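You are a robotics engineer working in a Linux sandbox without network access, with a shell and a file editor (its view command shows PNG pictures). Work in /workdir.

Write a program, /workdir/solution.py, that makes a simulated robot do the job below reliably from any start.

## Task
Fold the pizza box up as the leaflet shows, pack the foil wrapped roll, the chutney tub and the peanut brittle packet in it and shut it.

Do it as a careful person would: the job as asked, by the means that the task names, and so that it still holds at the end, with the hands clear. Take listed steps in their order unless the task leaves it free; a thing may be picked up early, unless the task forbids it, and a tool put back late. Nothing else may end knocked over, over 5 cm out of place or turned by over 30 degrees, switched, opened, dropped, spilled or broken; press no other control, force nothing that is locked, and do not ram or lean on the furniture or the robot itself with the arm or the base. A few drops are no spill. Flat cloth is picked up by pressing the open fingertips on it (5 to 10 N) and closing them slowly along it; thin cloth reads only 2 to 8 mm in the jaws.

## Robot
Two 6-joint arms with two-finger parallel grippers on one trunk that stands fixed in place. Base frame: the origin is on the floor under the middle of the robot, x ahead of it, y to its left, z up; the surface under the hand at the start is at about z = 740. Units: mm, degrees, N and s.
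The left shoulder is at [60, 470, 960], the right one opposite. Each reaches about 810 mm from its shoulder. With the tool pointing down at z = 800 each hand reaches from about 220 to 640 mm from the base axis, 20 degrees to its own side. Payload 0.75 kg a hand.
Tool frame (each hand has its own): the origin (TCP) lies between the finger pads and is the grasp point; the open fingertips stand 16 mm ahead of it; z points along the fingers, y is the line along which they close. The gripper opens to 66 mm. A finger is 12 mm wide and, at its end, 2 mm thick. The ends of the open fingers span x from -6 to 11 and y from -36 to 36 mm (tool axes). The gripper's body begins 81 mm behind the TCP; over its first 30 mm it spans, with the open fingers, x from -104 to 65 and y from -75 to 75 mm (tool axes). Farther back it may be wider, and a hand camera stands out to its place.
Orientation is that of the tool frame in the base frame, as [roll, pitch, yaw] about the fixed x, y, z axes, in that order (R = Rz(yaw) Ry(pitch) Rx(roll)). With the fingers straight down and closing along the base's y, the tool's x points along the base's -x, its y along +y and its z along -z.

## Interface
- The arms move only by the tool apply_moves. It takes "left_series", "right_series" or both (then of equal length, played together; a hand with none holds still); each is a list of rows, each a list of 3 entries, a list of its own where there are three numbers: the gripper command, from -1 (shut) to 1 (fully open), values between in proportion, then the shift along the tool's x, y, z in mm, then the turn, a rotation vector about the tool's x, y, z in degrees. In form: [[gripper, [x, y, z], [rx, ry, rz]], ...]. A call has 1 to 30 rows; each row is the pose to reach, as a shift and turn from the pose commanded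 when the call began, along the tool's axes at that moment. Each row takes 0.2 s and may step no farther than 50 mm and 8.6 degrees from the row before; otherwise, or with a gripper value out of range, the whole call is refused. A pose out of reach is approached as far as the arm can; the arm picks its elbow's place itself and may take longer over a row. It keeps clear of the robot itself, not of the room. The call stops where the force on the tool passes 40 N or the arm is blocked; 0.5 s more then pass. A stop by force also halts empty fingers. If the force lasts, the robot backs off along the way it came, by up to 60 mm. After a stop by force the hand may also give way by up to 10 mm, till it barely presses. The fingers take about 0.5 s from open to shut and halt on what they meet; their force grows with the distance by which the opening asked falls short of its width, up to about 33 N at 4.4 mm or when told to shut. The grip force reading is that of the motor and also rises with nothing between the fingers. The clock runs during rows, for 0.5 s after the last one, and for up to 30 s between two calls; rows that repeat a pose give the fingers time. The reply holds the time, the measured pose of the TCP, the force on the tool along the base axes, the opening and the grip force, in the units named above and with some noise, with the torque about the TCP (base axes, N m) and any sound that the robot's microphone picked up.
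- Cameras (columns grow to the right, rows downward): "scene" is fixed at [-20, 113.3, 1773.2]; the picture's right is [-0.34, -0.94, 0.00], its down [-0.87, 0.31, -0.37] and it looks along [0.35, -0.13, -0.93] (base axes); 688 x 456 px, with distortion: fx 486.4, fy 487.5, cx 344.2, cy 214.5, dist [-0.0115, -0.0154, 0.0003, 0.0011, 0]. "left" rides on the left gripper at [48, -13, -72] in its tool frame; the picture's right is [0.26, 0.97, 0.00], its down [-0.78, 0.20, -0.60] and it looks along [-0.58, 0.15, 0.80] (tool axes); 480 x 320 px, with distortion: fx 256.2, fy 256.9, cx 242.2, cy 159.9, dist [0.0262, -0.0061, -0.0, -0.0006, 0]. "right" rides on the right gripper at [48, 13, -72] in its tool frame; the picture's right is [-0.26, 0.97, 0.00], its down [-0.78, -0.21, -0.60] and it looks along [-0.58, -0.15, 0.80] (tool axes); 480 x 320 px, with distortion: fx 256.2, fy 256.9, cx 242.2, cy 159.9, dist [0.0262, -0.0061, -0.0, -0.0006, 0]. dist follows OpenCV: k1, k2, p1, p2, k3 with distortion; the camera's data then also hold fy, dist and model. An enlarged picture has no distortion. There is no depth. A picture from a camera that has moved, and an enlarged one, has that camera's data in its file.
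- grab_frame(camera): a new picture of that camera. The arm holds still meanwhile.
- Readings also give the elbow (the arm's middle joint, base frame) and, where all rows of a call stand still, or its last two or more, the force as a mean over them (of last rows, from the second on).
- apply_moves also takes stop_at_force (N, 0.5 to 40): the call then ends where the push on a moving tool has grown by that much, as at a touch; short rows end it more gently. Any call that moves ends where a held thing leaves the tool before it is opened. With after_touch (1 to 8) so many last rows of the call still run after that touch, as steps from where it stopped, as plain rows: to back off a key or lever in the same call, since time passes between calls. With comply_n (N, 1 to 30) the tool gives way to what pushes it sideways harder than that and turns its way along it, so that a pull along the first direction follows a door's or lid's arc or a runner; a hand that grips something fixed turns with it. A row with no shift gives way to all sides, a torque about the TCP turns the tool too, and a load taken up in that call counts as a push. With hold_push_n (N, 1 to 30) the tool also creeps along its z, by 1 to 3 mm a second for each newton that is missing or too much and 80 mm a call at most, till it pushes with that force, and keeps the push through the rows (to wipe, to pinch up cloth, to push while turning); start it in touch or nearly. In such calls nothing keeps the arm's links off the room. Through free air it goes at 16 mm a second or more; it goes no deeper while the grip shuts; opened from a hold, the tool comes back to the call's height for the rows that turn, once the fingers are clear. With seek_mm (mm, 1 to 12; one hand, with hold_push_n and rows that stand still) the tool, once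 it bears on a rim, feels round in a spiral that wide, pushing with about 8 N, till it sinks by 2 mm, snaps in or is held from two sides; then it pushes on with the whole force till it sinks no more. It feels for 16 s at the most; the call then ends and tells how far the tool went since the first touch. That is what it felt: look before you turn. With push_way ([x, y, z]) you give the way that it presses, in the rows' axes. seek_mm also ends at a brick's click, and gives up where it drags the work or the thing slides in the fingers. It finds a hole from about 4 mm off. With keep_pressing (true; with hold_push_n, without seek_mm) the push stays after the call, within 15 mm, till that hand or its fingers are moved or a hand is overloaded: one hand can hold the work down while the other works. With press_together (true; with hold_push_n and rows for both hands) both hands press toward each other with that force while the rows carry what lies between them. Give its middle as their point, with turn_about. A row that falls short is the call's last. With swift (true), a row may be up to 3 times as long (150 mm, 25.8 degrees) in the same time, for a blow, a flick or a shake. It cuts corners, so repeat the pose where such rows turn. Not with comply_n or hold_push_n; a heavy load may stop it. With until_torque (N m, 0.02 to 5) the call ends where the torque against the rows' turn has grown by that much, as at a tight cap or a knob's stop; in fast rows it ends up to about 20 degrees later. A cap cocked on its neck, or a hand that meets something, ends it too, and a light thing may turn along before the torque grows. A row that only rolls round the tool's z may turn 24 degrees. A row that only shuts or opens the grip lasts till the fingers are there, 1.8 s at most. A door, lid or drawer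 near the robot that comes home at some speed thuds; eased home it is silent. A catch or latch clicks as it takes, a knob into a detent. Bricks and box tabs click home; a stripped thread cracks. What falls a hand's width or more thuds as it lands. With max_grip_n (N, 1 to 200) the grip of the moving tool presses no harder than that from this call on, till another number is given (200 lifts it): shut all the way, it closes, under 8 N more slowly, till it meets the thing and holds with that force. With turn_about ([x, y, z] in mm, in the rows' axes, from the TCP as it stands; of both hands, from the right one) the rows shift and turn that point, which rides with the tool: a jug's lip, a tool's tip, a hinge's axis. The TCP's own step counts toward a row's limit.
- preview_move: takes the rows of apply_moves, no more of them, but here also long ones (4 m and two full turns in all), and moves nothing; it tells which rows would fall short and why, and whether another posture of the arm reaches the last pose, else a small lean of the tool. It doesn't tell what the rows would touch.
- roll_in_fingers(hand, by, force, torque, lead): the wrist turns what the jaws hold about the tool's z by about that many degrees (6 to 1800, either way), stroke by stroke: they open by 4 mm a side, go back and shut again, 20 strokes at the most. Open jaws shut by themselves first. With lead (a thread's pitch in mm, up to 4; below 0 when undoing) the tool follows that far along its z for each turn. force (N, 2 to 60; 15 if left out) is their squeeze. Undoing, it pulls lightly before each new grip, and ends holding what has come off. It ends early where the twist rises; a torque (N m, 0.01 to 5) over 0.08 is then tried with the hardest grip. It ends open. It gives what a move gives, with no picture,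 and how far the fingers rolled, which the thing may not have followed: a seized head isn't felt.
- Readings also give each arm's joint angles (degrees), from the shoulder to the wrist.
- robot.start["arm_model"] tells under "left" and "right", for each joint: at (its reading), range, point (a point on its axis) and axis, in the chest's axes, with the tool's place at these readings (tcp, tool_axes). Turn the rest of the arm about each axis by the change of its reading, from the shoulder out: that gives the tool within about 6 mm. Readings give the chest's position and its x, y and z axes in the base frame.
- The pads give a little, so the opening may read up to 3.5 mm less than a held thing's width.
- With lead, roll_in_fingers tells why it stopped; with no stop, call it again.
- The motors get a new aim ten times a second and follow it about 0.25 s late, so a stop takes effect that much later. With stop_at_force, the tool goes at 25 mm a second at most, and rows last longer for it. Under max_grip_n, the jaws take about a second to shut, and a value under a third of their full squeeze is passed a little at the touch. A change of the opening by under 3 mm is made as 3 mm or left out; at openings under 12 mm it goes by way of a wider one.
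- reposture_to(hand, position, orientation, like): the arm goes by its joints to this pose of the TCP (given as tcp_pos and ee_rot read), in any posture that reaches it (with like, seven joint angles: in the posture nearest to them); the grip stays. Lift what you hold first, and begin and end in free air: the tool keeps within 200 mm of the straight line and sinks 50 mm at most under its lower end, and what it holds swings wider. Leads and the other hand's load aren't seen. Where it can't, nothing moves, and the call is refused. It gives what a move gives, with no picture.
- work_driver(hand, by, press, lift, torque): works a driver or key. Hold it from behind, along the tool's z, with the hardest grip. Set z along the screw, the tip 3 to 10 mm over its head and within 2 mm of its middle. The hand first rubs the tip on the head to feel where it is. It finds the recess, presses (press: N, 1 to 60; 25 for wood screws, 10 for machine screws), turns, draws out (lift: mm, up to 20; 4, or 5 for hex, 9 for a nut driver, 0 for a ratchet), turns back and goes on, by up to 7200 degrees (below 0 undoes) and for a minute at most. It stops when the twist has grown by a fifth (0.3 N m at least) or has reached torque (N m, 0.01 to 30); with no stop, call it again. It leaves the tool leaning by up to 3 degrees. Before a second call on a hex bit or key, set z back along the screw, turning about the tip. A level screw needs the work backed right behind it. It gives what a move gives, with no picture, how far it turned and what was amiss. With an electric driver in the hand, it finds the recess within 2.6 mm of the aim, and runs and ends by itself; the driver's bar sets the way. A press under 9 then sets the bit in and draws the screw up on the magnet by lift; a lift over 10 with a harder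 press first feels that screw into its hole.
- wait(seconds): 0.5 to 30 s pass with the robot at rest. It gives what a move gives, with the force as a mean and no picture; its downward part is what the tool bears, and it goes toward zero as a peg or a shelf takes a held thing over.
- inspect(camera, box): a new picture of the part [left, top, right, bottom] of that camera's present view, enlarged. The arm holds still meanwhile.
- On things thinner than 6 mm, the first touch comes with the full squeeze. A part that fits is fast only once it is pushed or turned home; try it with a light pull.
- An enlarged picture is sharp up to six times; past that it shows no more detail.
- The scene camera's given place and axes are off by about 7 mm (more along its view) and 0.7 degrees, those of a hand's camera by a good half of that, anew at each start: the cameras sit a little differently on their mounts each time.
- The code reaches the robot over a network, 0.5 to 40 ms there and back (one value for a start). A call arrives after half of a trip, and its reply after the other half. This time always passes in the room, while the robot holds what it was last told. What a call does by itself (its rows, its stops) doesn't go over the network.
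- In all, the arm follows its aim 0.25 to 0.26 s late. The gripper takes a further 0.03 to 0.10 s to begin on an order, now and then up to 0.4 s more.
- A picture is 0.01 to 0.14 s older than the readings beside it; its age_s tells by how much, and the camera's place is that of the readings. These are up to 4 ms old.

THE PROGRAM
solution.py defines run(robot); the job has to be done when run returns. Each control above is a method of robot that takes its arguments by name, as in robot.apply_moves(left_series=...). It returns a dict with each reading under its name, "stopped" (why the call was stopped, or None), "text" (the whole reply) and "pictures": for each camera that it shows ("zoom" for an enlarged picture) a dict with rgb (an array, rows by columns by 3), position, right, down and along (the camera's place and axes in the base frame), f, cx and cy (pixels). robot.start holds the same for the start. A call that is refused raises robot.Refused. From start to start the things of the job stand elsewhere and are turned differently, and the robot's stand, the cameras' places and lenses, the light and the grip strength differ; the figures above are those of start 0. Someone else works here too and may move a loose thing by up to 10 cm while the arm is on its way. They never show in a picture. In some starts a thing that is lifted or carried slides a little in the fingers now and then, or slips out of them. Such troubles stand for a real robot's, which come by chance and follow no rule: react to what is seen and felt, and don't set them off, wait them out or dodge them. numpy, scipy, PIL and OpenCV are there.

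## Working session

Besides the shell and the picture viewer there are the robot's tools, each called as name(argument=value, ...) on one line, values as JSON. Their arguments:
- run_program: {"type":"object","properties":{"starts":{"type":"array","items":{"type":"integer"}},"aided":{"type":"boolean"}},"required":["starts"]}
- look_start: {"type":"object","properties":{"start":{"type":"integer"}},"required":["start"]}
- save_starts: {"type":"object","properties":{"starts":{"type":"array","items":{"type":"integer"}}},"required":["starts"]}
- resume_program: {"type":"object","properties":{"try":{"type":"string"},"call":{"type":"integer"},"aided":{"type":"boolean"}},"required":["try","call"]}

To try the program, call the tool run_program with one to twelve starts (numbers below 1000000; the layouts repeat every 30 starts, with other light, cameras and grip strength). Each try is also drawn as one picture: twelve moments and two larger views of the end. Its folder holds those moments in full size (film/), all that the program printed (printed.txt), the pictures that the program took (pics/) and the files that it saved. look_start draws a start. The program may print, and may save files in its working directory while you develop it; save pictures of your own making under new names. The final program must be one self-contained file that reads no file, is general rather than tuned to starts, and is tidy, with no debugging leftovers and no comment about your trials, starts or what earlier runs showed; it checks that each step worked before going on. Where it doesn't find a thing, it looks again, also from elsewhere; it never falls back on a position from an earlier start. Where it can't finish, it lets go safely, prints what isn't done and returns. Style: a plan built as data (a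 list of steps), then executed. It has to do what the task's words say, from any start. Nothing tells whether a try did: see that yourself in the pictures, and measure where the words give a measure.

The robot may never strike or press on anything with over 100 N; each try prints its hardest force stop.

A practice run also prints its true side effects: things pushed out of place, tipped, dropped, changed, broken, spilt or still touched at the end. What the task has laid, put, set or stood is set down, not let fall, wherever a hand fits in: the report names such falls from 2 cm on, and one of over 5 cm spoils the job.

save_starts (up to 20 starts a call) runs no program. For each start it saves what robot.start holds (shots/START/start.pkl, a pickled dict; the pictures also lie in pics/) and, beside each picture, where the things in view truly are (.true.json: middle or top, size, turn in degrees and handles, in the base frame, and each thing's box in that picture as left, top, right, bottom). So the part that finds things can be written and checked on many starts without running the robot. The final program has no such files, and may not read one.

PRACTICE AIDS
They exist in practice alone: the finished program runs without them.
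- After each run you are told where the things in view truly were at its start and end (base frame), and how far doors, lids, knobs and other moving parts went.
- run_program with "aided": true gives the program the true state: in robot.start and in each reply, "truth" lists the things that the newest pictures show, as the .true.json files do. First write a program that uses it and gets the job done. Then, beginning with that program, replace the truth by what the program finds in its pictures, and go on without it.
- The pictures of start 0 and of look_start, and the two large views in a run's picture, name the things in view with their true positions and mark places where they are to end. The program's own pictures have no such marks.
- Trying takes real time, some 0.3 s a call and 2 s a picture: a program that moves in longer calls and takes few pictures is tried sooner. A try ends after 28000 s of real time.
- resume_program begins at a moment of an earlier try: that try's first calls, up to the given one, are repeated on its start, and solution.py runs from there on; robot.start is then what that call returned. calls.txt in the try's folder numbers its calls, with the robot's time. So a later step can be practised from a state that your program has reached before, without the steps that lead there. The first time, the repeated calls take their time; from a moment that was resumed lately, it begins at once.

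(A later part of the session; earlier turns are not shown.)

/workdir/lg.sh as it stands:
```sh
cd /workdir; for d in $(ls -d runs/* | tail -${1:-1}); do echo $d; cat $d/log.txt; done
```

resume_program(try="101_start78", call=493, aided=true)

```text
start 78: the program ran to its end; ended at 1210 s after 70 calls; force stops 0; side effects: none; picture: runs/106_start78/film.png
truly, at the start (base frame, mm): pizza box middle [249.0, -238.0, 741.0], turned 170.0 degrees; foil wrapped roll middle [535.0, 38.0, 752.0], turned 145.0 degrees; pizza box inside top [249.0, -240.0, 743.0], turned 170.0 degrees; chutney tub middle [449.0, -65.0, 752.0], turned -12.0 degrees; peanut brittle packet middle [262.0, 76.0, 749.0], turned -91.0 degrees; pizza box left side middle [354.0, -257.0, 741.0], turned to -0.0 degrees (shut 90.0, open 0.0); pizza box left back ear middle [335.0, -367.0, 741.0], turned to 0.0 degrees (shut 90.0, open 0.0); pizza box left front ear middle [374.0, -146.0, 741.0], turned to -0.0 degrees (shut 90.0, open 0.0); pizza box back wall middle [229.0, -349.0, 741.0], turned to -0.0 degrees (shut 90.0, open 0.0); pizza box left lid wing middle [305.0, -474.0, 741.0], turned to 0.0 degrees (shut 90.0, open 0.0); pizza box front wall middle [269.0, -128.0, 741.0], turned to -0.0 degrees (shut 90.0, open 0.0); leaflet middle [661.0, -312.0, 873.0], turned -73.0 degrees; pizza box inner wall middle [279.0, -71.0, 741.0], turned to -0.0 degrees (shut 90.0, open 0.0); pizza box wall top middle [274.0, -99.0, 741.0], turned to -0.0 degrees (shut 90.0, open 0.0); pizza box lid middle [211.0, -454.0, 741.0], turned to 0.0 degrees (shut 90.0, open 0.0); pizza box lid flap middle [193.0, -555.0, 741.0], turned to 0.0 degrees (shut 90.0, open 0.0)
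truly, at the end (base frame, mm): pizza box middle [347.0, 66.0, 741.0], turned -180.0 degrees; foil wrapped roll middle [532.0, 213.0, 752.0], turned -180.0 degrees; pizza box inside top [347.0, 64.0, 743.0], turned -180.0 degrees; chutney tub middle [413.0, 221.0, 752.0], turned -41.0 degrees; peanut brittle packet middle [269.0, 215.0, 749.0], turned -179.0 degrees; pizza box lid flap middle [350.0, -255.0, 747.0], turned to 15.9 degrees (shut 90.0, open 0.0); pizza box wall top middle [346.0, 150.0, 793.0], turned to 86.8 degrees (shut 90.0, open 0.0); pizza box front wall middle [346.0, 153.0, 767.0], turned to 89.4 degrees (shut 90.0, open 0.0); pizza box inner wall middle [346.0, 146.0, 768.0], turned to 92.4 degrees (shut 90.0, open 0.0); pizza box left front ear middle [399.0, 150.0, 767.0], turned to 89.6 degrees (shut 90.0, open 0.0)
truly, parts that move: pizza box left side turns from 90 (shut) to 0 (open) degrees: -0 at the start, -0 to 89.3 on the way, 89.2 at the end; pizza box left back ear turns from 90 (shut) to 0 (open) degrees: 0 at the start, 0 to 78.2 on the way, 78.2 at the end; pizza box left front ear turns from 90 (shut) to 0 (open) degrees: -0 at the start, -0 to 89.6 on the way, 89.6 at the end; pizza box back wall turns from 90 (shut) to 0 (open) degrees: -0 at the start, -0.1 to 0.3 on the way, 0 at the end; pizza box left lid wing turns from 90 (shut) to 0 (open) degrees: 0 at the start, 0 to 24.1 on the way, 5.7 at the end; pizza box front wall turns from 90 (shut) to 0 (open) degrees: -0 at the start, -0 to 89.6 on the way, 89.4 at the end; pizza box inner wall turns from 90 (shut) to 0 (open) degrees: -0 at the start, -0 to 92.4 on the way, 92.4 at the end; pizza box wall top turns from 90 (shut) to 0 (open) degrees: -0 at the start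, -0 to 88.9 on the way, 86.8 at the end
```

```bash
cd /workdir && sh lg.sh | cut -c1-120
```

```text
runs/106_start78
-- near wing {'steps': [9, 14, 19, 24, 29], 'grip': 10, 'press': 30, 'out': 4, 'stance': 6, 'top': 34, 'level0': -3.2}
500 level -3.2 -3.1 [-119.  -241.2   -1.8] [ -71.1 -241.     0.8] w 48.0 0.5 F -1,1,14 a 0.1 [371.0, 65.0, 742.0]
501 grip -3.1 [-118.7 -241.2   -1.7] [ -71.  -241.     0.9] w 47.8 8.4 F -1,1,13 a 0.1 [371.0, 65.0, 742.0]
502 t 9 8.8 [-118.2 -240.9    8.3] [ -71.7 -240.7    1.1] w 47.0 9.0 F -6,-6,12 a 13.2 [371.0, 65.0, 742.0]
503 t 14 13.6 [-117.1 -241.2   12.3] [ -71.6 -241.     1.3] w 46.8 8.8 F -7,-7,14 a 18.2 [371.0, 65.0, 742.0]
504 t 19 18.2 [-110.  -241.1   13.9] [ -72.  -240.9    1.4] w 40.0 0.0 F -6,-5,12 a 2.5 [371.0, 65.0, 742.0]
505 t 24 23.3 [-108.6 -240.7   17.2] [ -72.1 -240.6    1.4] w 39.8 0.1 F -5,-6,11 a 2.5 [371.0, 65.0, 742.0]
506 t 29 28.1 [-106.9 -240.6   20.4] [ -71.8 -240.6    1.7] w 39.8 0.0 F -6,-4,12 a 2.5 [371.0, 65.0, 742.0]
507 top [-105.1 -240.6   23.5] [ -72.  -240.6    1.9] w 39.5 0.0 F -8,-5,12 a 2.5 [371.0, 65.0, 742.0]
514 look 99/95 376,61,-0 e3,-5,-0 ns=90 fs=90 front=90/89 top=90/89 inner=90/90 nfe=90/90 ffe=90 nbe=85 fbe=85 nw=3
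-- far wing {'steps': [9, 14, 19, 24, 29], 'grip': 10, 'press': 30, 'out': 4, 'stance': 6, 'top': 34, 'level0': -3.2}
522 look 99 350,57,-0 e4,-4,-1 ffe=90/90
528 level -3.2 -3.3 [  71.3 -241.8    0.7] [ 120.3 -241.9   -2.1] w 49.0 3.7 F -1,-3,19 a 0.1 [346.0, 61.0, 742.0]
529 grip -3.3 [  72.3 -241.9    0.6] [ 119.1 -242.    -2.1] w 46.8 9.8 F 2,0,19 a 0.1 [346.0, 61.0, 742.0]
530 t 9 8.3 [  69.7 -243.1    1. ] [ 115.7 -243.8    7.7] w 46.5 8.1 F 10,6,11 a 13.1 [346.0, 61.0, 742.0]
531 t 14 13.4 [  69.5 -243.3    1.1] [ 114.3 -243.9   11.7] w 46.0 9.1 F 10,7,10 a 18.6 [346.0, 61.0, 742.0]
532 t 19 18.4 [  69.3 -243.4    1.3] [ 112.8 -244.    15.8] w 45.8 8.3 F 9,6,11 a 24.1 [346.0, 61.0, 742.0]
533 t 24 23.2 [  71.  -243.8    1.3] [ 106.1 -244.1   16.3] w 38.2 0.0 F 5,4,11 a 5.7 [346.0, 61.0, 742.0]
534 t 29 28.2 [  70.8 -243.6    1.5] [ 104.3 -243.8   19.5] w 38.0 0.0 F 6,5,9 a 5.7 [346.0, 61.0, 742.0]
535 top [  70.7 -243.8    1.8] [ 102.5 -244.1   22.6] w 38.0 0.1 F 5,4,8 a 5.7 [346.0, 61.0, 742.0]
542 look 98/95 350,57,-1 e4,-4,-1 fw=6
-- flap {'steps': [9, 14, 19, 24, 29], 'grip': 10, 'press': 30, 'out': 4, 'stance': 6, 'top': 34, 'level0': -3.2}
549 level -3.2 -3.2 [  -3.  -296.1    0.8] [  -3.3 -345.2   -1.9] w 49.2 0.0 F -4,-4,19 a 0.2 [346.0, 61.0, 742.0]
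550 grip -3.1 [  -2.8 -298.7    0.8] [  -3.3 -344.8   -1.7] w 46.2 8.7 F -2,-3,22 a 0.4 [347.0, 59.0, 742.0]
551 t 9 9.0 [  -2.6 -298.5    0.8] [  -3.  -343.8    8. ] w 45.8 9.1 F -7,-10,20 a 13.7 [347.0, 59.0, 742.0]
552 t 14 14.0 [  -2.7 -298.7    1. ] [  -3.1 -342.8   12. ] w 45.5 7.9 F -8,-10,20 a 19.2 [347.0, 59.0, 742.0]
553 t 19 19.1 [  -2.5 -298.5    1.2] [  -2.9 -341.1   15.9] w 45.0 9.2 F -9,-10,21 a 24.7 [347.0, 59.0, 742.0]
554 t 24 23.8 [  -2.5 -298.8    1.2] [  -2.9 -339.8   19.3] w 44.8 8.3 F -9,-10,22 a 30.0 [347.0, 59.0, 742.0]
555 t 29 29.3 [  -1.7 -302.     1.8] [  -2.  -337.3   21.6] w 40.5 5.9 F -4,-8,18 a 33.2 [346.0, 60.0, 742.0]
556 top [  -1.6 -302.1    1.7] [  -1.8 -335.4   24.1] w 40.2 9.1 F -7,-12,21 a 37.5 [346.0, 60.0, 742.0]
563 look 98/94 351,62,-0 e4,-4,-0 top=90/87 inner=90/92 flap=17/16
END sim 1210.5 real 55 cpu 2
```

```bash
cd /workdir && ls && wc -l src/*.py && cat x.sh mk.sh final.sh && sed -n 1,200p src/d_fold.py
```

```text
__pycache__
bak
dry.py
ed.py
exp.py
final.sh
lg.sh
lib.py
mk.sh
mont.py
ov.py
pics
runs
shots
sl.sh
solution.py
src
start0
tmp
tspot.py
x.sh
   227 src/a_geom.py
   454 src/b_vision.py
   272 src/c_motion.py
   412 src/d_fold.py
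   134 src/dev.py
   570 src/e_job.py
  2069 total
# usage: x.sh first last [state] [most] [tips]
cd /workdir; S=None; [ -n "$3" ] && [ "$3" != "-" ] && S="'$3'"
printf "\ndef main(robot):\n    DEV['most']=${4:-1}; DEV['tips']=${5:-1}\n    job(robot,$1,$2,state=$S)\n" > exp.py; sh mk.sh
cd /workdir; cat src/[a-c]_*.py $(ls src/d_*.py src/e_*.py 2>/dev/null) src/dev.py ${1:-exp.py} > solution.py; python3 -m py_compile solution.py
# builds the stripped, final solution.py
cd /workdir; cat src/[a-e]_*.py | grep -vE "^\s*(tips|watch|looked|calibrated|spotted|begin|troubled|note)\(" > solution.py; python3 -m py_compile solution.py; python3 -m pyflakes solution.py 2>/dev/null; wc -l solution.py


# ---------------------------------------------------------------- folding

def polar(angle, radius=1.0):
    """Point on a panel folded by this angle, in its crease's frame."""
    return vec(0, radius * np.cos(np.radians(angle)), radius * np.sin(np.radians(angle)))


def leaning(hand, lean, camera_out=True):
    """Tool axes in the box frame: jaws across the box, the hand leaning to its own side."""
    side = SIDE[hand] * Y
    return aim(-Z - side * np.tan(np.radians(lean)), side if camera_out else -side)


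# Starting a flat panel: where along its crease, its depth, the side of the hand's camera, how far behind the crease
# the pinning fingertip stands, the hand's lean, its least tilt, and the angle at which a finger gets under the edge.
Edge = namedtuple("Edge", "hand station length camera stance lean tilt enough")
EDGES = {
    "near side": Edge("right", 0, 50.5, -Y, 9, 0, 18, 10),
    "far side": Edge("right", -50, 50.5, -Y, 9, 0, 18, 10),
    "inner": Edge("left", 0, 47.7, -X, 2, -25, 38, 14),
    "near wing": Edge("right", -240, 42.6, -Y, 9, 0, 18, 11),
    "far wing": Edge("right", -240, 42.6, -Y, 9, 0, 18, 11),
    "flap": Edge("right", 0, 43, -X, 9, 0, 18, 12),
}
# Folding it over: how the left hand pins the box (spot, lean, opening), where and with which tool axes the right one
# pushes, to what angle and how hard, and the angle to which the card then springs back.
Fold = namedtuple("Fold", "pin station axes end force rest")
FOLDS = {
    "near side": Fold(((15, 45), 45, 60), -15, leaning("right", 35), 146, 16, 83),
    "far side": Fold(((-15, 45), 45, 60), -15, leaning("right", 35), 146, 16, 83),
    "near wing": Fold(((15, -190), 40, 44), -252, leaning("right", 35), 158, 8, 89),
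    "far wing": Fold(((-15, -190), 40, 44), -252, leaning("right", 35), 158, 8, 89),
    "flap": Fold(((0, -185), 40, 44), 0, spin(X, 30) @ DOWN, 104, 4, 60),
}
LEVEL = -2.4      # tilt of the jaws at which the outer fingertip is just off the table


class Folder(Body):
    """Strokes of the fingers on the box, at the pose and the crease angles that it is believed to have."""

    def crease(self, name, station):
        """Frame at a point of a crease: x along it, y out to the unfolded panel's edge, z the way the panel rises."""
        parent, point, axis, _ = PANELS[name]
        local = pose(vec(*point, CARD / 2) + station * np.abs(axis), np.c_[axis, np.cross(Z, axis), Z])
        return self.belief.box @ panel_poses(self.belief.angles)[parent] @ local

    def raised(self, hand, *shift):
        """Waypoint shifted from the hand's goal along the box's axes, as far as that is within reach."""
        return To(self.drawn_in(hand, pose(self.belief.box[:3, :3] @ shift) @ self.goal(hand)))

    def drawn_back(self, hand, distance):
        return To(self.drawn_in(hand, self.goal(hand) @ pose(-distance * Z)))

    def pin(self, hand, spot, lean, opening=60.0, force=24.0, twist=0.0):
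        """Press the box onto the table with both fingertips."""
        R, B = spin(Z, twist) @ leaning(hand, lean, lean > 42), self.belief.box
        self.reach(hand, To(B @ finger(R, vec(*spot, 14)), opening))
        self.go(hand, To(B @ finger(R, vec(*spot, 6))), To(push=-force * Z), pace=6)
        tips(self, hand, 'pin')

    def unpin(self, hand):
        self.go(hand, To(push=FREE), self.raised(hand, 0, 0, 10), pace=8)
        self.go(hand, self.raised(hand, 0, 0, 80))

    def drag(self, hand, target):
        """Slide the box over the table under the fingertips. It follows their turn only while it slides, so they
        go in small circles of the same sense on the way."""
        def suits(twist):
            on_floor = finger(spin(Z, twist) @ leaning(hand, 20, False), vec(*spot, 0))
            return self.can(hand, *[blend(B, target, t) @ on_floor for t in (0, 0.5, 1)])

        B = self.belief.box
        spot = np.clip(305 - B[0, 3], 0, 45), 0
        self.pin(hand, spot, 20, JAW, 16, next(filter(suits, (0, 20, -20, 40, -40)), 0))
        held, (far, turn) = inv(B) @ self.goal(hand), gap(B, target)
        there = apply(target @ inv(B) @ self.tool(hand), TIP)
        circles, sense = round(max(0, turn / 2 - far / 100)), np.copysign(1, (inv(B) @ target)[1, 0]) * Z
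        way = [pose(spin(sense, 360 * circles * t) @ X * min(18, 72 * circles * min(t, 1 - t))) @ blend(B, target, t) @ held
               for t in np.linspace(0, 1, 12 * circles + 2)]
        wiping = dict(pace=10, hold_push_n=7, push_way=(-self.goal(hand)[2, :3]).tolist())
        self.go(hand, *[To()] * 4, *map(To, way), To(), **wiping)
        for _ in range(5):
            tips(self, hand, 'dragged')
            miss = (there - apply(self.tool(hand), TIP)) * (1, 1, 0)
            if np.linalg.norm(miss) < 3:
                break
            self.go(hand, To(pose(miss) @ self.goal(hand)), To(), **wiping)
        self.arms[hand].rough = True
        self.unpin(hand)
        self.belief.put(target)

    def slide_by_front(self, hand, target):
        """Take the box by its finished front wall and slide it to a pose."""
        B, grip = self.belief.box, finger(DOWN, vec(0, 83.2, 30))
        self.reach(hand, To(B @ grip, 34), 20)
        self.settle(hand)
        self.go(hand, To(jaw=0), To(), To())
        if self.width(hand) < 4:
            raise Trouble("the fingers missed the front wall")
        self.go(hand, To(target @ grip), To(), pace=12)
        self.go(hand, To(jaw=34), To(), To(), To(target @ pose(60 * Z) @ grip))
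        self.belief.put(target)

    def lift_edge(self, name):
        """Pin the card behind a crease with one fingertip, grip the flat panel's edge with the other and tilt the
        hand, so that the edge stays raised."""
        hand, station, length, camera, stance, lean, least, _ = EDGES[name]
        rest, F = max(0.0, self.belief.angles[name]), self.crease(name, station)
        side, outward = np.sign(F[:3, 0] @ camera), F[:3, 1]
        R = spin(Y, -side * lean) @ aim(-Z, side * X)

        def at(tilt, jaw, height=0.0):
            return F @ finger(spin(X, tilt) @ R, vec(0, -stance, height + CARD / 2), jaw, -np.sign(R[1, 1]))

        def span(tilt):
            rise = np.sin(np.radians(rest - LEVEL)) + stance / length * np.sin(np.radians(tilt - LEVEL))
            return length * np.sqrt(1 - rise ** 2) + stance * np.cos(np.radians(tilt))

        def slant():
            across = self.tool(hand)[:3, 1]
            return np.degrees(np.arcsin(across[2] * np.sign(across @ outward)))

        def stage(tilt, squeeze=7.0):
            jaw = span(tilt) + slack
            return To(at(tilt, jaw), min(jaw - squeeze, JAW))

        level, slack, snug = LEVEL, 0.0, span(LEVEL)
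        wide = min(JAW, snug + 7)
        self.reach(hand, To(at(level, wide, 8), wide))
        self.settle(hand)
        self.go(hand, To(at(level, wide)), To(push=-7 * Z), pace=6)
        self.go(hand, To(at(level, snug), snug), To(), To(push=-22 * Z - 3 * outward), pace=6)
        for _ in range(3):
            if abs(slant() - LEVEL) < 0.35:
                break
            level -= slant() - LEVEL
            self.go(hand, To(at(level, snug)))
        self.go(hand, stage(level, 10), To(), To())
        tips(self, hand, f'grip {snug:.1f}')
        slack = np.clip(self.width(hand) - snug, -5, 2)
        top = max(least, np.interp(rest, (0, 5, 12), (18, 27, 36)))
        self.go(hand, stage(top / 2), stage(top), *[To()] * 5, pace=8)
        tips(self, hand, f'{top:.0f} {span(top) + slack:.1f}')
        self.go(hand, stage(top / 2), stage(top / 2, -5), To(push=FREE), pace=10)
        self.go(hand, self.raised(hand, 0, 0, 10), self.raised(hand, 0, 0, 75))

    def press_over(self, hand, name):
        """Fold a raised panel past upright with one finger and let the crease set."""
        (_, station, R, end, force, _), length = FOLDS[name], EDGES[name].length
        F = self.crease(name, station)
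        R = spin(X, -4) @ F[:3, :3].T @ self.belief.box[:3, :3] @ R
        outer, start = np.sign(R[1, 1]), self.belief.angles[name]
        lowest, face = 0.5 + 5 * abs(R[2, 0]), min(90, np.degrees(np.arctan2(-R[2, 2], -R[1, 2])))

        def at(angle, out=0.0, up=0.0):
            edge, jaw = polar(angle, length), np.interp(angle, (50, 90), (JAW, 36))
            tip = polar(angle, length - 11)
            if angle < face:
                tip = edge - polar(face, np.clip((edge[2] - lowest) / polar(face)[2], 0, 11))
            tip += polar(angle - 90, CARD / 2) + out * Y + polar(face, up)
            push = np.interp(angle, (40, 70), (-7, 0)) * Y
            push += polar(angle + 90, np.interp(angle, (40, end - 20, end), (0, min(5, force), force)))
            return To(F @ finger(R, tip, jaw, outer), jaw, F[:3, :3] @ push * (out == 0))

        self.reach(hand, at(start, 7, 50))
        self.go(hand, at(start, 7, 8))
        self.settle(hand)
        self.go(hand, at(start, 7), at(start), To(), pace=4)
        tips(self, hand, 'start')
        self.go(hand, *[at(angle) for angle in np.arange(end, start, -6)[::-1]], pace=8)
        self.dwell()
        tips(self, hand, 'over')
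        free = min(80, FOLDS[name].rest)
        self.go(hand, *[at(angle) for angle in np.linspace(end, free, 5)], at(free, 6, 45), pace=14)

    def fold_ear(self, hand, s):
        """The outer finger turns an ear in, low down; the inner one takes over and the jaws pinch it to its wall."""
        e, B, R = SIDE[hand], self.belief.box, leaning(hand, 25)
        root = apply(panel_poses(self.belief.angles)[SIDES[s] + " side"], (s * 94, e * 83.2, CARD / 2))

        def at(outer, inner, out, up=0.0):
            return To(B @ finger(R, root + vec(-s * (outer + inner) / 2, e * out, up)), inner - outer)

        self.reach(hand, at(-15, 35, 33))
        self.go(hand, at(10, 60, 34), at(25, 75, 26), at(31, 78, 12), at(29, 78, -6), at(19, 34, -6), pace=7)
        self.go(hand, at(18, 33, 12), at(-22, 33, 12), pace=4)
        tips(self, hand, 'swap')
        self.go(hand, at(-23, 38, -8), at(-22, 35, -28), at(-3, 25, -30), pace=7)
        self.dwell()
        tips(self, hand, 'pinch')
        self.go(hand, at(-20, 44, -25), at(-20, 44, 8), at(-20, 44, 8, 60), pace=14)

    def across_front(self, outer, tilt, jaw=JAW, push=FREE):
        """Waypoint with the jaws across the front wall: the outer fingertip at this y and z, the hand leaning out."""
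        B = self.belief.box
        return To(B @ finger(spin(X, -tilt) @ DOWN, vec(25, *outer), jaw, 1), jaw, B[:3, :3] @ push)

    def on_front(self, angle, radius, jaw=JAW, force=0.0):
```

```bash
cd /workdir && cat src/e_job.py
```

```text
# ---------------------------------------------------------------- the job

# Where the box may lie for a piece of work, so that the hands reach it and clear the robot's plate: the least, best
# and most x of its middle line at the station worked on, and the same for the y of its floor.
Berth = namedtuple("Berth", "station x y")
BERTHS = {
    "inner": Berth(0, (345, 375, 382), (-88, -77, -62)),
    "near side": Berth(0, (367, 377, 394), (-110, -77, -55)),
    "far side": Berth(-30, (325, 372, 388), (-110, -74, -62)),
    "ears": Berth(0, (352, 366, 380), (-88, -72, -50)),
    "front": Berth(60, (355, 367, 379), (-86, -72, -58)),
    "near wing": Berth(-245, (366, 375, 387), (50, 61, 78)),
    "far wing": Berth(-245, (325, 368, 388), (42, 56, 75)),
    "flap": Berth(-245, (335, 370, 388), (42, 52, 78)),
    "lid": Berth(-220, (360, 371, 388), (32, 42, 55)),
}
PARKED = 182.0      # items beyond this y are out of the way
GENTLE = 5          # N of grip on the food
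SPACES = {ROLL: (0, -40, 0), TUB: (36, 24, 0), PACKET: (-35, 24, 90)}      # x, y and turn in the box
SEARCH = (400, 130), (400, 330), (270, 250), (530, 230), (280, 40), (520, 20), (400, -90)
TRAY = {"near side": 89.5, "far side": 89.5, "front": 89.5, "top": 90, "inner": 90,
        "near front ear": 90, "far front ear": 90}
LID_UP = (35, 0), (50, 0), (70, 4), (88, 10)
LID_DOWN = (90, 25, -270), (90, 40, -250), (90, 52, -232), (90, 64, -218)


def footprint(item, where, ends=0.0, sides=0.0):
    length, breadth = item.size[0] / 2 + ends, item.size[1] / 2 + sides
    return apply(where, [(length, breadth, 0), (-length, breadth, 0), (-length, -breadth, 0), (length, -breadth, 0)])


def turned(where, turns):
    return [where @ pose(R=spin(Z, turn)) for turn in turns]


def holds(most_lean):
    """Tool poses, in an item's frame, with the jaws across it; the plainest first."""
    ways = product((0, 15, -15, 30, -30, 40, -40), (0, 12, -12, 20, -20))
    for lean, tilt in sorted(ways, key=lambda way: abs(way[0]) + 2 * abs(way[1])):
        if abs(lean) <= most_lean:
            R = spin(Y, lean) @ spin(X, tilt) @ DOWN
            yield finger(R, vec(0, 0, 13 + abs(tilt) / 3 + abs(lean) / 20) + 7 * R[:, 2])


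def clearance(tool, opening, obstacles):
    """The least gap between these points and the wedge that the fingers span."""
    x, y, z = apply(inv(tool), obstacles).T
    back = TIP[2] - z
    return np.max([abs(x - TIP[0]) - 5 - 0.36 * back, abs(y) - opening / 2 - 2 - 0.31 * back, -back], axis=0).min(initial=99)


# How to move an item: its pose, the hold on it, the opening with which the fingers come down, and its new pose.
Way = namedtuple("Way", "where hold opening target")
Held = namedtuple("Held", "taken_at width")


class Worker(Folder):
    """The steps. Each makes one attempt, begins and ends with the hands at rest, and tells whether it worked."""

    def __init__(self, robot):
        super().__init__(robot)
        self.locked, self.held, self.astray = False, None, set()
        self.outcomes, self.leeway = [], np.zeros(3)

    def angle(self, crease):
        return self.belief.angles[crease]

    def foresee(self, *outcomes):
        """Note what the next stroke may make of the creases, the likeliest first: angles, or angles with spreads."""
        self.outcomes = outcomes

    def look(self, close=None, shift=6):
        """Find the box anew, and tell from the foreseen outcomes the one that has come about.
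        close: a hand and the y, in the box, at which its camera is to look too."""
        belief, views = self.belief, []
        belief.loosen(shift, shift / 3)
        if close:
            hand, y = close
            R = belief.box[:3, :3] @ leaning(hand, 10)
            views = [view for view in [self.view_from(hand, apply(belief.box, (0, y, 25)), R, 260)] if view]
            self.rest(hand)
        before = belief.x, belief.P
        for wide in (False, True):
            scene = self.picture("scene") if wide else self.enlarged(belief.outline(), 15 + shift)
            results = []
            for rank, guess in enumerate(self.outcomes or [{}]):
                belief.x, belief.P = before[0].copy(), before[1].copy()
                for crease, angle in guess.items():
                    belief.expect(crease, *np.r_[angle, 8][:2])
                belief.find_box(scene, range(-45, 46, 3) if wide else range(-shift // 6 * 3, shift // 2 + 1, 3))
                fits = [belief.see_box(view, 10) for view in [scene] + views]
                results.append((np.mean(fits) - 0.01 * rank, fits, belief.x, belief.P))
            _, fits, belief.x, belief.P = max(results, key=lambda result: result[0])
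            looked(self, [scene] + views, before, self.outcomes, results)
            if fits[0] > 0.5:
                self.outcomes = []
                return
        raise Trouble("the box is not in sight")

    def find_blank(self):
        self.rest(*HANDS)
        self.overview = self.picture("scene")
        self.belief.put(pose((370, -100, TABLE)))
        if self.belief.find_box(self.overview, range(-180, 180, 3)) < 0.45:
            return False
        self.leaflet = leaflet_points(self.overview, self.belief.eye(self.overview))
        self.look(shift=12)
        return True

    def calibrate(self, views):
        """Look at the blank with both hands' cameras, which tells the errors of the arms and of all cameras."""
        good = dict.fromkeys(HANDS, 0)
        for hand, y in (("left", 120), ("right", -140)):
            s = SIDE[hand]
            for turn, lean in views:
                R = spin(X, -s * lean) @ spin(Z, -s * turn) @ DOWN
                view = self.view_from(hand, np.maximum(apply(self.belief.box, (0, y, 0)), (330, -400, 0)), R)
                if view:
                    fingers = self.belief.see_fingers(view, self.read(hand))
                    before = self.belief.x.copy(), self.belief.P.copy()
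                    fit = self.belief.see_box(view, 30)
                    calibrated(self, view, before, fit)
                    if fit < GOOD_FIT:
                        self.belief.x, self.belief.P = before
                    good[hand] += min(fit, fingers) >= GOOD_FIT
            self.rest(hand)
        self.look()
        self.leaflet = leaflet_points(self.overview, self.belief.eye(self.overview))
        return min(good.values()) >= 2

    # ------------------------------------------------------------ items

    def survey(self):
        """A fresh picture of the whole table, and the items seen in it."""
        view = self.overview = self.picture("scene")
        found = {item: spot(item, view, self.belief.eye(view)) for item in ITEMS}
        return {item: where for item, where in found.items() if where is not None}

    def locate(self, item):
        """Where an item is, and where the others are; if need be the hand's camera searches the table."""
        found = self.survey()
        if item not in found:
            glimpse = spot(item, self.overview, self.belief.eye(self.overview), roughly=True)
            for x, y in SEARCH if glimpse is None else [glimpse[:2, 3]]:
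                view = self.view_from("left", vec(x, y, TABLE), spin(X, -10) @ spin(Z, -30) @ DOWN, 320)
                where = view and spot(item, view, self.belief.eye(view))
                if where is not None or glimpse is not None:
                    found[item] = glimpse if where is None else where
                    break
            self.rest("left")
        if item not in found:
            raise Trouble(f"the {item.name} is not in sight")
        return found.pop(item), found

    def obstacles(self, others):
        """Points along the raised edges of the box and the upper edges of the other items."""
        edges = apply(self.belief.box, placed_edges(panel_poses(self.belief.angles))[0])
        tops = [footprint(item, pose(item.size[2] * Z) @ where) for item, where in others.items()]
        return np.vstack([edges[edges[:, 2] > TABLE + 15]]
                         + [np.linspace(a, b, 24) for top in tops for a, b in zip(top, np.roll(top, 1, 0))])

    def way_to_carry(self, item, where, others, targets, most_lean):
        """The plainest way, with room for the fingers, for the left hand to take an item to one of the targets."""
        obstacles, breadth = self.obstacles(others), item.size[1]
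        takes = product(holds(most_lean), (min(JAW, breadth + 22), breadth + 10),
                        turned(where, range(0, 360, 30 if item is TUB else 180)))
        for hold, opening, option in sorted(takes, key=lambda t: -min(4, clearance(t[2] @ t[0], t[1], obstacles))):
            if self.can("left", option @ hold, pose(70 * Z) @ option @ hold):
                for target in targets:
                    if (gap(option, target)[1] < 110 and clearance(target @ hold, breadth + 6, obstacles) > 0
                            and self.can("left", *[blend(option, target, t) @ hold for t in (0, 0.5, 1)])):
                        return Way(option, hold, opening, target)
        return None

    def look_at(self, item, where, hold):
        """The item's pose as the hand's camera sees it from just above the hold, turned as little as may be."""
        held = (where @ hold)[:3, :3]
        steep = spin(held[:, 1], 15) @ aim(-Z, held[:, 0])
        for R, distance, roughly in ((held, 200, False), (spin(Z, 15) @ steep, 250, False), (steep, 220, True)):
            view = self.view_from("left", where[:3, 3] + 15 * Z, R, distance)
            seen = view and spot(item, view, self.belief.eye(view), roughly, where)
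            spotted(self, item, view, where, seen)
            if seen is not None:
                options = [pose(seen[:3, 3], where[:3, :3])] if item is TUB else turned(seen, (0, 180))
                return min(options, key=lambda option: gap(option, where)[1])
        raise Trouble(f"the {item.name} is not where it was")

    def perch(self, item, where):
        """The pose of an item that may have come to rest on something: where the lines of sight to it cross."""
        views = [self.view_from("left", where[:3, 3] + 30 * Z, spin(Z, turn) @ DOWN, 260) for turn in (-30, -120)]
        self.rest("left")
        lines = []
        for view in filter(None, views + [self.overview]):
            eye = self.belief.eye(view)
            seen = spot(item, view, eye, roughly=True, near=where)
            spotted(self, item, view, where, seen)
            if seen is not None:
                slope = (seen - eye)[:2, 3] / (eye[2, 3] - TABLE - item.level)
                lines.append(np.c_[np.eye(2), slope, seen[:2, 3]])
        if len(lines) < 2:
            return where
        lines = np.vstack(lines)
        x, y, rise = np.linalg.lstsq(lines[:, :3], lines[:, 3], rcond=None)[0]
        note('perch', round(x), round(y), round(rise))
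        return pose((x, y, TABLE + rise - 5), where[:3, :3]) if rise > 15 else where

    def route(self, start, target):
        """Poses for an item on its way: low, but over the box's walls where it comes near them."""
        stops = [blend(start, pose((start - target)[2, 3] * Z) @ target, share) for share in np.linspace(0, 1, 9)]
        near = [self.locked and gap(stop, self.belief.box)[0] < 185 for stop in stops]
        return [pose((68 if any(near[max(0, i - 1):i + 2]) else 32) * Z) @ stop for i, stop in enumerate(stops)]

    def carry(self, item, way):
        """Take an item and set it down at its target."""
        seen, hold = self.look_at(item, way.where, way.hold), way.hold
        if gap(seen, way.where)[0] > 25:
            raise Trouble(f"the {item.name} has been moved")
        self.go("left", To(pose(60 * Z) @ seen @ hold, way.opening), To(seen @ hold @ pose(-25 * Z)), max_grip_n=GENTLE)
        self.settle("left")
        self.go("left", To(seen @ hold), To(), pace=8)
        tips(self, 'left', 'lowered')
        if self.miss("left")[2] > 7:
            raise Trouble(f"a finger has landed on something beside the {item.name}")
        self.settle("left", 2)
        self.astray.add(item)
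        self.go("left", To(jaw=0), To(), To())
        tips(self, 'left', 'took')
        if not item.size[2] - 6 < self.width("left") < item.size[1] + 5:
            raise Trouble(f"the fingers missed the {item.name}")
        self.held = Held(seen @ hold, self.width("left"))
        path = [To(stop @ hold) for stop in self.route(seen, way.target)]
        self.go("left", *path, To(pose(12 * Z) @ way.target @ hold), pace=20, carrying=True)
        self.settle("left", 2, carrying=True)
        self.set_down(way.target @ hold)
        self.astray.discard(item)
        self.rest("left")

    def set_down(self, goal):
        self.go("left", To(pose(-1 * Z) @ goal), To(), pace=4, carrying=True)
        tips(self, 'left', 'down')
        if not self.is_holding():
            raise Trouble("what was carried has slipped from the fingers")
        self.go("left", To(jaw=self.held.width + 10), To(), To(), To())
        self.held = None
        self.go("left", self.drawn_back("left", 25), pace=10)
        self.go("left", self.raised("left", 0, 0, 50))

    def is_holding(self):
        return self.width("left") > self.held.width - 8

    def parking_places(self, item, where, others):
        """Free places beside the working place, with room for fingers beside every item; the nearest first."""
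        step, view = 4.0, self.overview
        free = is_table(*view.from_above(self.belief.eye(view), TABLE, step)).astype(np.uint8)
        taken = [(footprint(other, place, 0, 14), 0) for other, place in others.items()]
        for corners, is_free in [(footprint(item, where, 16, 16), 1)] + taken:
            cv2.fillConvexPoly(free, cells(corners, step).round().astype(np.int32), is_free)
        found = []
        for room in (30, 18):
            for turn in range(0, 90 if item is TUB else 180, 45):
                lying = pose(R=spin(Z, turn))
                corners = footprint(item, lying, room if item is TUB else 10, room)[:, 1::-1] / step + 25
                stencil = cv2.fillConvexPoly(np.zeros((51, 51), np.uint8), corners.round().astype(np.int32), 1)
                points = places(cv2.erode(free, stencil, borderValue=0), step)
                points = points[(points[:, 1] + footprint(item, lying)[:, 1].min() > PARKED + 6) & (points[:, 0] > 270)
                                & (np.linalg.norm(points - self.chains["left"].points[1][:2], axis=1) < 550)]
                if len(points):
                    costs = np.linalg.norm(points - where[:2, 3], axis=1) + 10 * (30 - room)
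                    found.append((costs.min(), *points[costs.argmin()], turn))
        return [place for _, x, y, turn in sorted(found)
                for place in turned(pose((x, y, TABLE)), range(turn, turn + 360, 90 if item is TUB else 180))]

    def park(self, item, where, others):
        way = self.way_to_carry(item, where, others, self.parking_places(item, where, others), 40)
        if way is None:
            raise Trouble(f"there is no way to put the {item.name} aside")
        self.carry(item, way)

    def clear_away(self, item):
        """See to it that an item lies outside the working place."""
        for last in (False, True):
            where, others = self.locate(item)
            corners = footprint(item, where)
            if corners[:, 1].min() > PARKED - 6 * last or corners[:, 0].min() > 545:
                return True
            if not last:
                self.park(item, where, others)
        return False

    def is_packed(self, item, where):
        inside = apply(inv(self.belief.box), footprint(item, where, *[-8 * (item is TUB)] * 2))
        return np.all(inside[:, :2] > (-72, -78)) and np.all(inside[:, :2] < (72, 70))

    def pack(self, item):
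        """Put an item in its space. One that is perched on something, or lies awkwardly, is first put aside."""
        self.place_box("lid")
        where, others = self.locate(item)
        if item in self.astray:
            where = self.perch(item, where)
        x, y, turn = SPACES[item]
        spaces = turned(self.belief.box @ pose((x, y, CARD)), (turn, turn + 180))
        way = where[2, 3] < TABLE + 1 and self.way_to_carry(item, where, others, spaces, 15)
        if not way:
            self.park(item, where, others)
            return False
        self.carry(item, way)
        self.look()
        if not self.is_packed(item, self.locate(item)[0]):
            self.astray.add(item)
        return item not in self.astray

    # ------------------------------------------------------------ the box

    def place_box(self, work):
        """Bring the box to where the hands have room for the work: between the robot's plate and the leaflet."""
        station, across, along = BERTHS[work]
        (least, x, most), (low, y, high) = np.array([across, along]) + self.leeway[:2, None]
        if work.startswith("far"):
            most = min(most, self.leaflet_foot(y + FOLDS[work].station - 110, y + FOLDS[work].station + 30) - 160)
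        target = pose((min(x, most - 7), y, TABLE))
        for _ in range(5):
            B, turn = self.belief.box, abs(np.degrees(self.belief.x[Belief.BOX][5]))
            if least <= apply(B, station * Y)[0] <= most and low <= B[1, 3] <= high and turn < 5:
                return True
            if self.locked:
                self.slide_by_front("left", target)
            else:
                self.drag("right", blend(B, target, min(1, 45 / max(1, turn))))
            self.rest(*HANDS)
            self.look(shift=30)
        raise Trouble("the box does not slide into place")

    def move_on(self):
        """Slide the box to where the left hand reaches its lid."""
        return all(self.clear_away(item) for item in ITEMS) and self.place_box("near wing")

    def start_edge(self, name):
        edge = EDGES[name]
        for _ in range(5):
            if self.angle(name) >= edge.enough:
                break
            self.place_box(name)
            self.foresee({name: (self.angle(name) + 8, 10)})
            self.lift_edge(name)
            self.look((edge.hand, self.crease_y(name)))
        return self.angle(name) >= edge.enough

    def crease_y(self, name):
        return PANELS[name][1][1] * 1.08 or EDGES[name].station

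    def fold_up(self, name):
        if not self.start_edge(name):
            return False
        fold = FOLDS[name]
        self.place_box(name)
        self.pin("left", *fold.pin)
        self.look(shift=3)
        self.foresee(*[{name: angle} for angle in (fold.rest, self.angle(name), 35, 60)])
        self.press_over("right", name)
        self.rest("right")
        self.unpin("left")
        self.rest("left")
        self.look(("right", self.crease_y(name)))
        return self.angle(name) > fold.rest - 7

    def fold_ears(self, end):
        hand, (spot, lean) = ("left", ((0, -28), 20)) if end == "front" else ("right", ((0, 45), 45))
        ears = {s: f"{SIDES[s]} {end} ear" for s in SIDES}
        self.place_box("ears")
        self.pin(OTHER[hand], spot, lean)
        self.look(shift=3)
        sides = {name + " side": (self.angle(name + " side"), 3) for name in SIDES.values()}
        self.foresee(*[{ears[1]: (far, 4), ears[-1]: (near, 4), **sides} for far, near in product((85, 5, 45), repeat=2)])
        for s, ear in ears.items():
            if self.angle(ear) < 70:
                self.fold_ear(hand, s)
        self.rest(hand)
        self.unpin(OTHER[hand])
        self.rest(OTHER[hand])
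        self.look((hand, SIDE[hand] * 105))
        return min(self.angle(ear) for ear in ears.values()) > 70

    def bend_front(self):
        """Give the creases of the front wall and its inner wall a lasting bend."""
        self.place_box("front")
        if self.angle("front") < 5:
            self.pin("right", (0, -28), 20)
            self.look(shift=3)
            inner = self.angle("inner")
            self.foresee(dict(front=20, inner=max(inner, 20)), dict(front=(1, 2), inner=inner), dict(front=35, inner=inner))
            self.loosen_front("left")
            self.rest("left")
            self.unpin("right")
            self.rest("right")
            self.look()
        if self.angle("front") >= 5 and self.angle("inner") < 70:
            self.foresee(*[dict(front=8, top=(2, 2), inner=inner) for inner in (83, 55, self.angle("inner"))])
            self.pin("right", (0, 102), 45, 0)
            self.curl_inner("left")
            self.rest("left")
            self.unpin("right")
            self.rest("right")
            self.look(("left", 150))
        return self.angle("front") >= 5 and self.angle("inner") >= 70

    def front_up(self):
        self.place_box("front")
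        self.pin("right", (0, -28), 20)
        self.look(shift=3)
        self.foresee(dict(front=49), dict(front=self.angle("front")), dict(front=28))
        self.raise_front("left")
        self.look(("left", 120), 3)
        self.unpin("right")
        self.rest("right")
        return self.angle("front") > 38

    def lock_front(self):
        if self.angle("front") < 85:
            self.heard = ""
        if not self.has_clicked():
            self.place_box("front")
            self.look(shift=3)
            self.foresee({name: (angle, 0.5) for name, angle in TRAY.items()}, dict(front=55, top=40, inner=90),
                         dict(front=50, top=(5, 4), inner=85))
            self.hold_sides("right")
            self.roll_front("left")
            self.unpin("right")
            self.press_rim("right")
            self.rest("right")
            self.go("left", To(jaw=30), To(push=FREE), To(), self.raised("left", 0, 0, 70))
        self.look(("left", 100))
        self.locked = self.has_clicked() and self.angle("front") > 85
        return self.locked

    def back_up(self):
        self.place_box("lid")
        self.pin("left", (0, 10), 20)
        self.look(shift=3)
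        if self.angle("back") < 12:
            self.foresee(dict(back=18, lid=(-1, 2)), dict(back=(0, 1), lid=(0, 1)))
            self.lift_lid("right")
            self.rest("right")
            self.look(shift=3)
        if self.angle("back") >= 12:
            self.foresee(dict(back=42, lid=(0, 4)), dict(back=self.angle("back")))
            self.push_lid("right", LID_UP)
            self.dwell()
            self.go("right", *[self.on_lid("right", back, 2) for back in (70, 50, 38)], pace=14)
            self.go("right", self.on_lid("right", 38, 2, -350), self.raised("right", 0, -90, 90))
            self.rest("right")
        self.unpin("left")
        self.rest("left")
        self.look(shift=3)
        return self.angle("back") > 30

    def shut(self):
        self.place_box("lid")
        self.hold_rim("left")
        self.look(shift=3)
        ajar = dict(back=53, lid=57, flap=self.angle("flap")), {name: self.angle(name) for name in ("back", "lid")}
        self.foresee(dict(back=(90, 1), lid=(62, 4)), *ajar)
        self.push_lid("right", LID_UP + LID_DOWN)
        self.go("left", To(push=FREE), self.raised("left", 0, 0, 5), pace=8)
        self.go("left", self.raised("left", 0, 70, 10), self.raised("left", 0, 180, 140))
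        self.look(shift=4)
        self.foresee(dict(back=(88, 2), lid=(92, 3), flap=(88, 1)), *ajar, dict(back=85, lid=75, flap=(90, 3)))
        self.tuck_flap()
        self.rest(*HANDS)
        self.dwell(5)
        self.look(("left", 40))
        return self.is_shut()

    def is_shut(self):
        return self.angle("back") > 83 and self.angle("back") + self.angle("lid") > 176

    def seat_tabs(self):
        """The front wall's tabs ease up in their slots as the box is handled; press them home."""
        seated = self.seat_rim("left")
        self.rest("left")
        self.look(shift=3)
        return seated

    def finish(self):
        if not self.is_shut() and not self.shut():
            return False
        self.foresee(*[dict(back=(back, 2), lid=(lid, 3)) for back, lid in ((88, 92), (85, 75), (53, 57))])
        return self.seat_tabs() and self.is_shut()

    def put_back(self):
        taken_at = self.held.taken_at
        self.go("left", self.raised("left", 0, 0, taken_at[2, 3] + 68 - self.goal("left")[2, 3]),
                To(pose(68 * Z) @ taken_at), To(pose(10 * Z) @ taken_at), pace=16)
        self.set_down(taken_at)

    def withdraw(self):
        """After trouble: put back what is held, let go of the card and clear the hands."""
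        try:
            if self.held and self.is_holding():
                self.put_back()
        finally:
            self.held = None
            for hand in HANDS[::-1]:
                if self.goal(hand)[2, 3] < TABLE + 150:
                    opened = To(jaw=min(JAW, self.width(hand) + 12), push=FREE)
                    self.go(hand, opened, To(), self.drawn_back(hand, 70), pace=14)
                self.rest(hand)


Step = namedtuple("Step", "what do arguments tries")
PLAN = [
    Step("find the blank", Worker.find_blank, (), 3),
    Step("check the arms against the cameras", Worker.calibrate, ([(60, 0), (90, 25), (0, 10)],), 3),
    *[Step(f"put the {item.name} out of the way", Worker.clear_away, (item,), 5) for item in ITEMS],
    Step("slide the blank into place", Worker.place_box, ("inner",), 6),
    Step("check the arms at the working place", Worker.calibrate, ([(90, 35), (140, 10), (0, 25)],), 3),
    Step("loosen the inner wall", Worker.start_edge, ("inner",), 3),
    Step("fold the near side up", Worker.fold_up, ("near side",), 4),
    Step("fold the far side up", Worker.fold_up, ("far side",), 4),
    Step("turn the back ears in", Worker.fold_ears, ("back",), 3),
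    Step("turn the front ears in", Worker.fold_ears, ("front",), 3),
    Step("bend the creases of the front wall", Worker.bend_front, (), 4),
    Step("fold the front wall up", Worker.front_up, (), 3),
    Step("fold the inner wall down into its slots", Worker.lock_front, (), 4),
    Step("slide the box on", Worker.move_on, (), 5),
    Step("press the tabs home", Worker.seat_tabs, (), 3),
    Step("fold the near wing in", Worker.fold_up, ("near wing",), 4),
    Step("fold the far wing in", Worker.fold_up, ("far wing",), 4),
    Step("fold the flap in", Worker.fold_up, ("flap",), 4),
    Step("press the tabs home again", Worker.seat_tabs, (), 3),
    Step("fold the back wall up", Worker.back_up, (), 3),
    *[Step(f"pack the {item.name}", Worker.pack, (item,), 6) for item in ITEMS],
    Step("shut the lid", Worker.shut, (), 4),
    Step("press the shut box's tabs home", Worker.finish, (), 3),
]


def attempt(worker, step):
    """Make a step's attempts; gives None if one worked, else what went wrong last."""
    worker.leeway = np.zeros(3)
    for _ in range(step.tries):
        begin(worker, step)
        try:
            if step.do(worker, *step.arguments):
                return None
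            trouble = "it did not come out right"
        except Trouble as error:
            trouble = str(error)
            troubled(worker, error)
            if isinstance(error, OutOfReach):
                worker.leeway += 10 * error.remedy
            try:
                worker.withdraw()
                worker.look(shift=30)
            except Trouble as error:
                trouble += f"; then {error}"
                troubled(worker, error)
    return trouble


def run(robot):
    worker = Worker(robot)
    for i, step in enumerate(PLAN):
        trouble = attempt(worker, step)
        if trouble:
            print(f"Could not {step.what}: {trouble}.")
            print("Not done:", "; ".join(left.what for left in PLAN[i:]))
            return
    print("The box is folded, packed and shut.")
```

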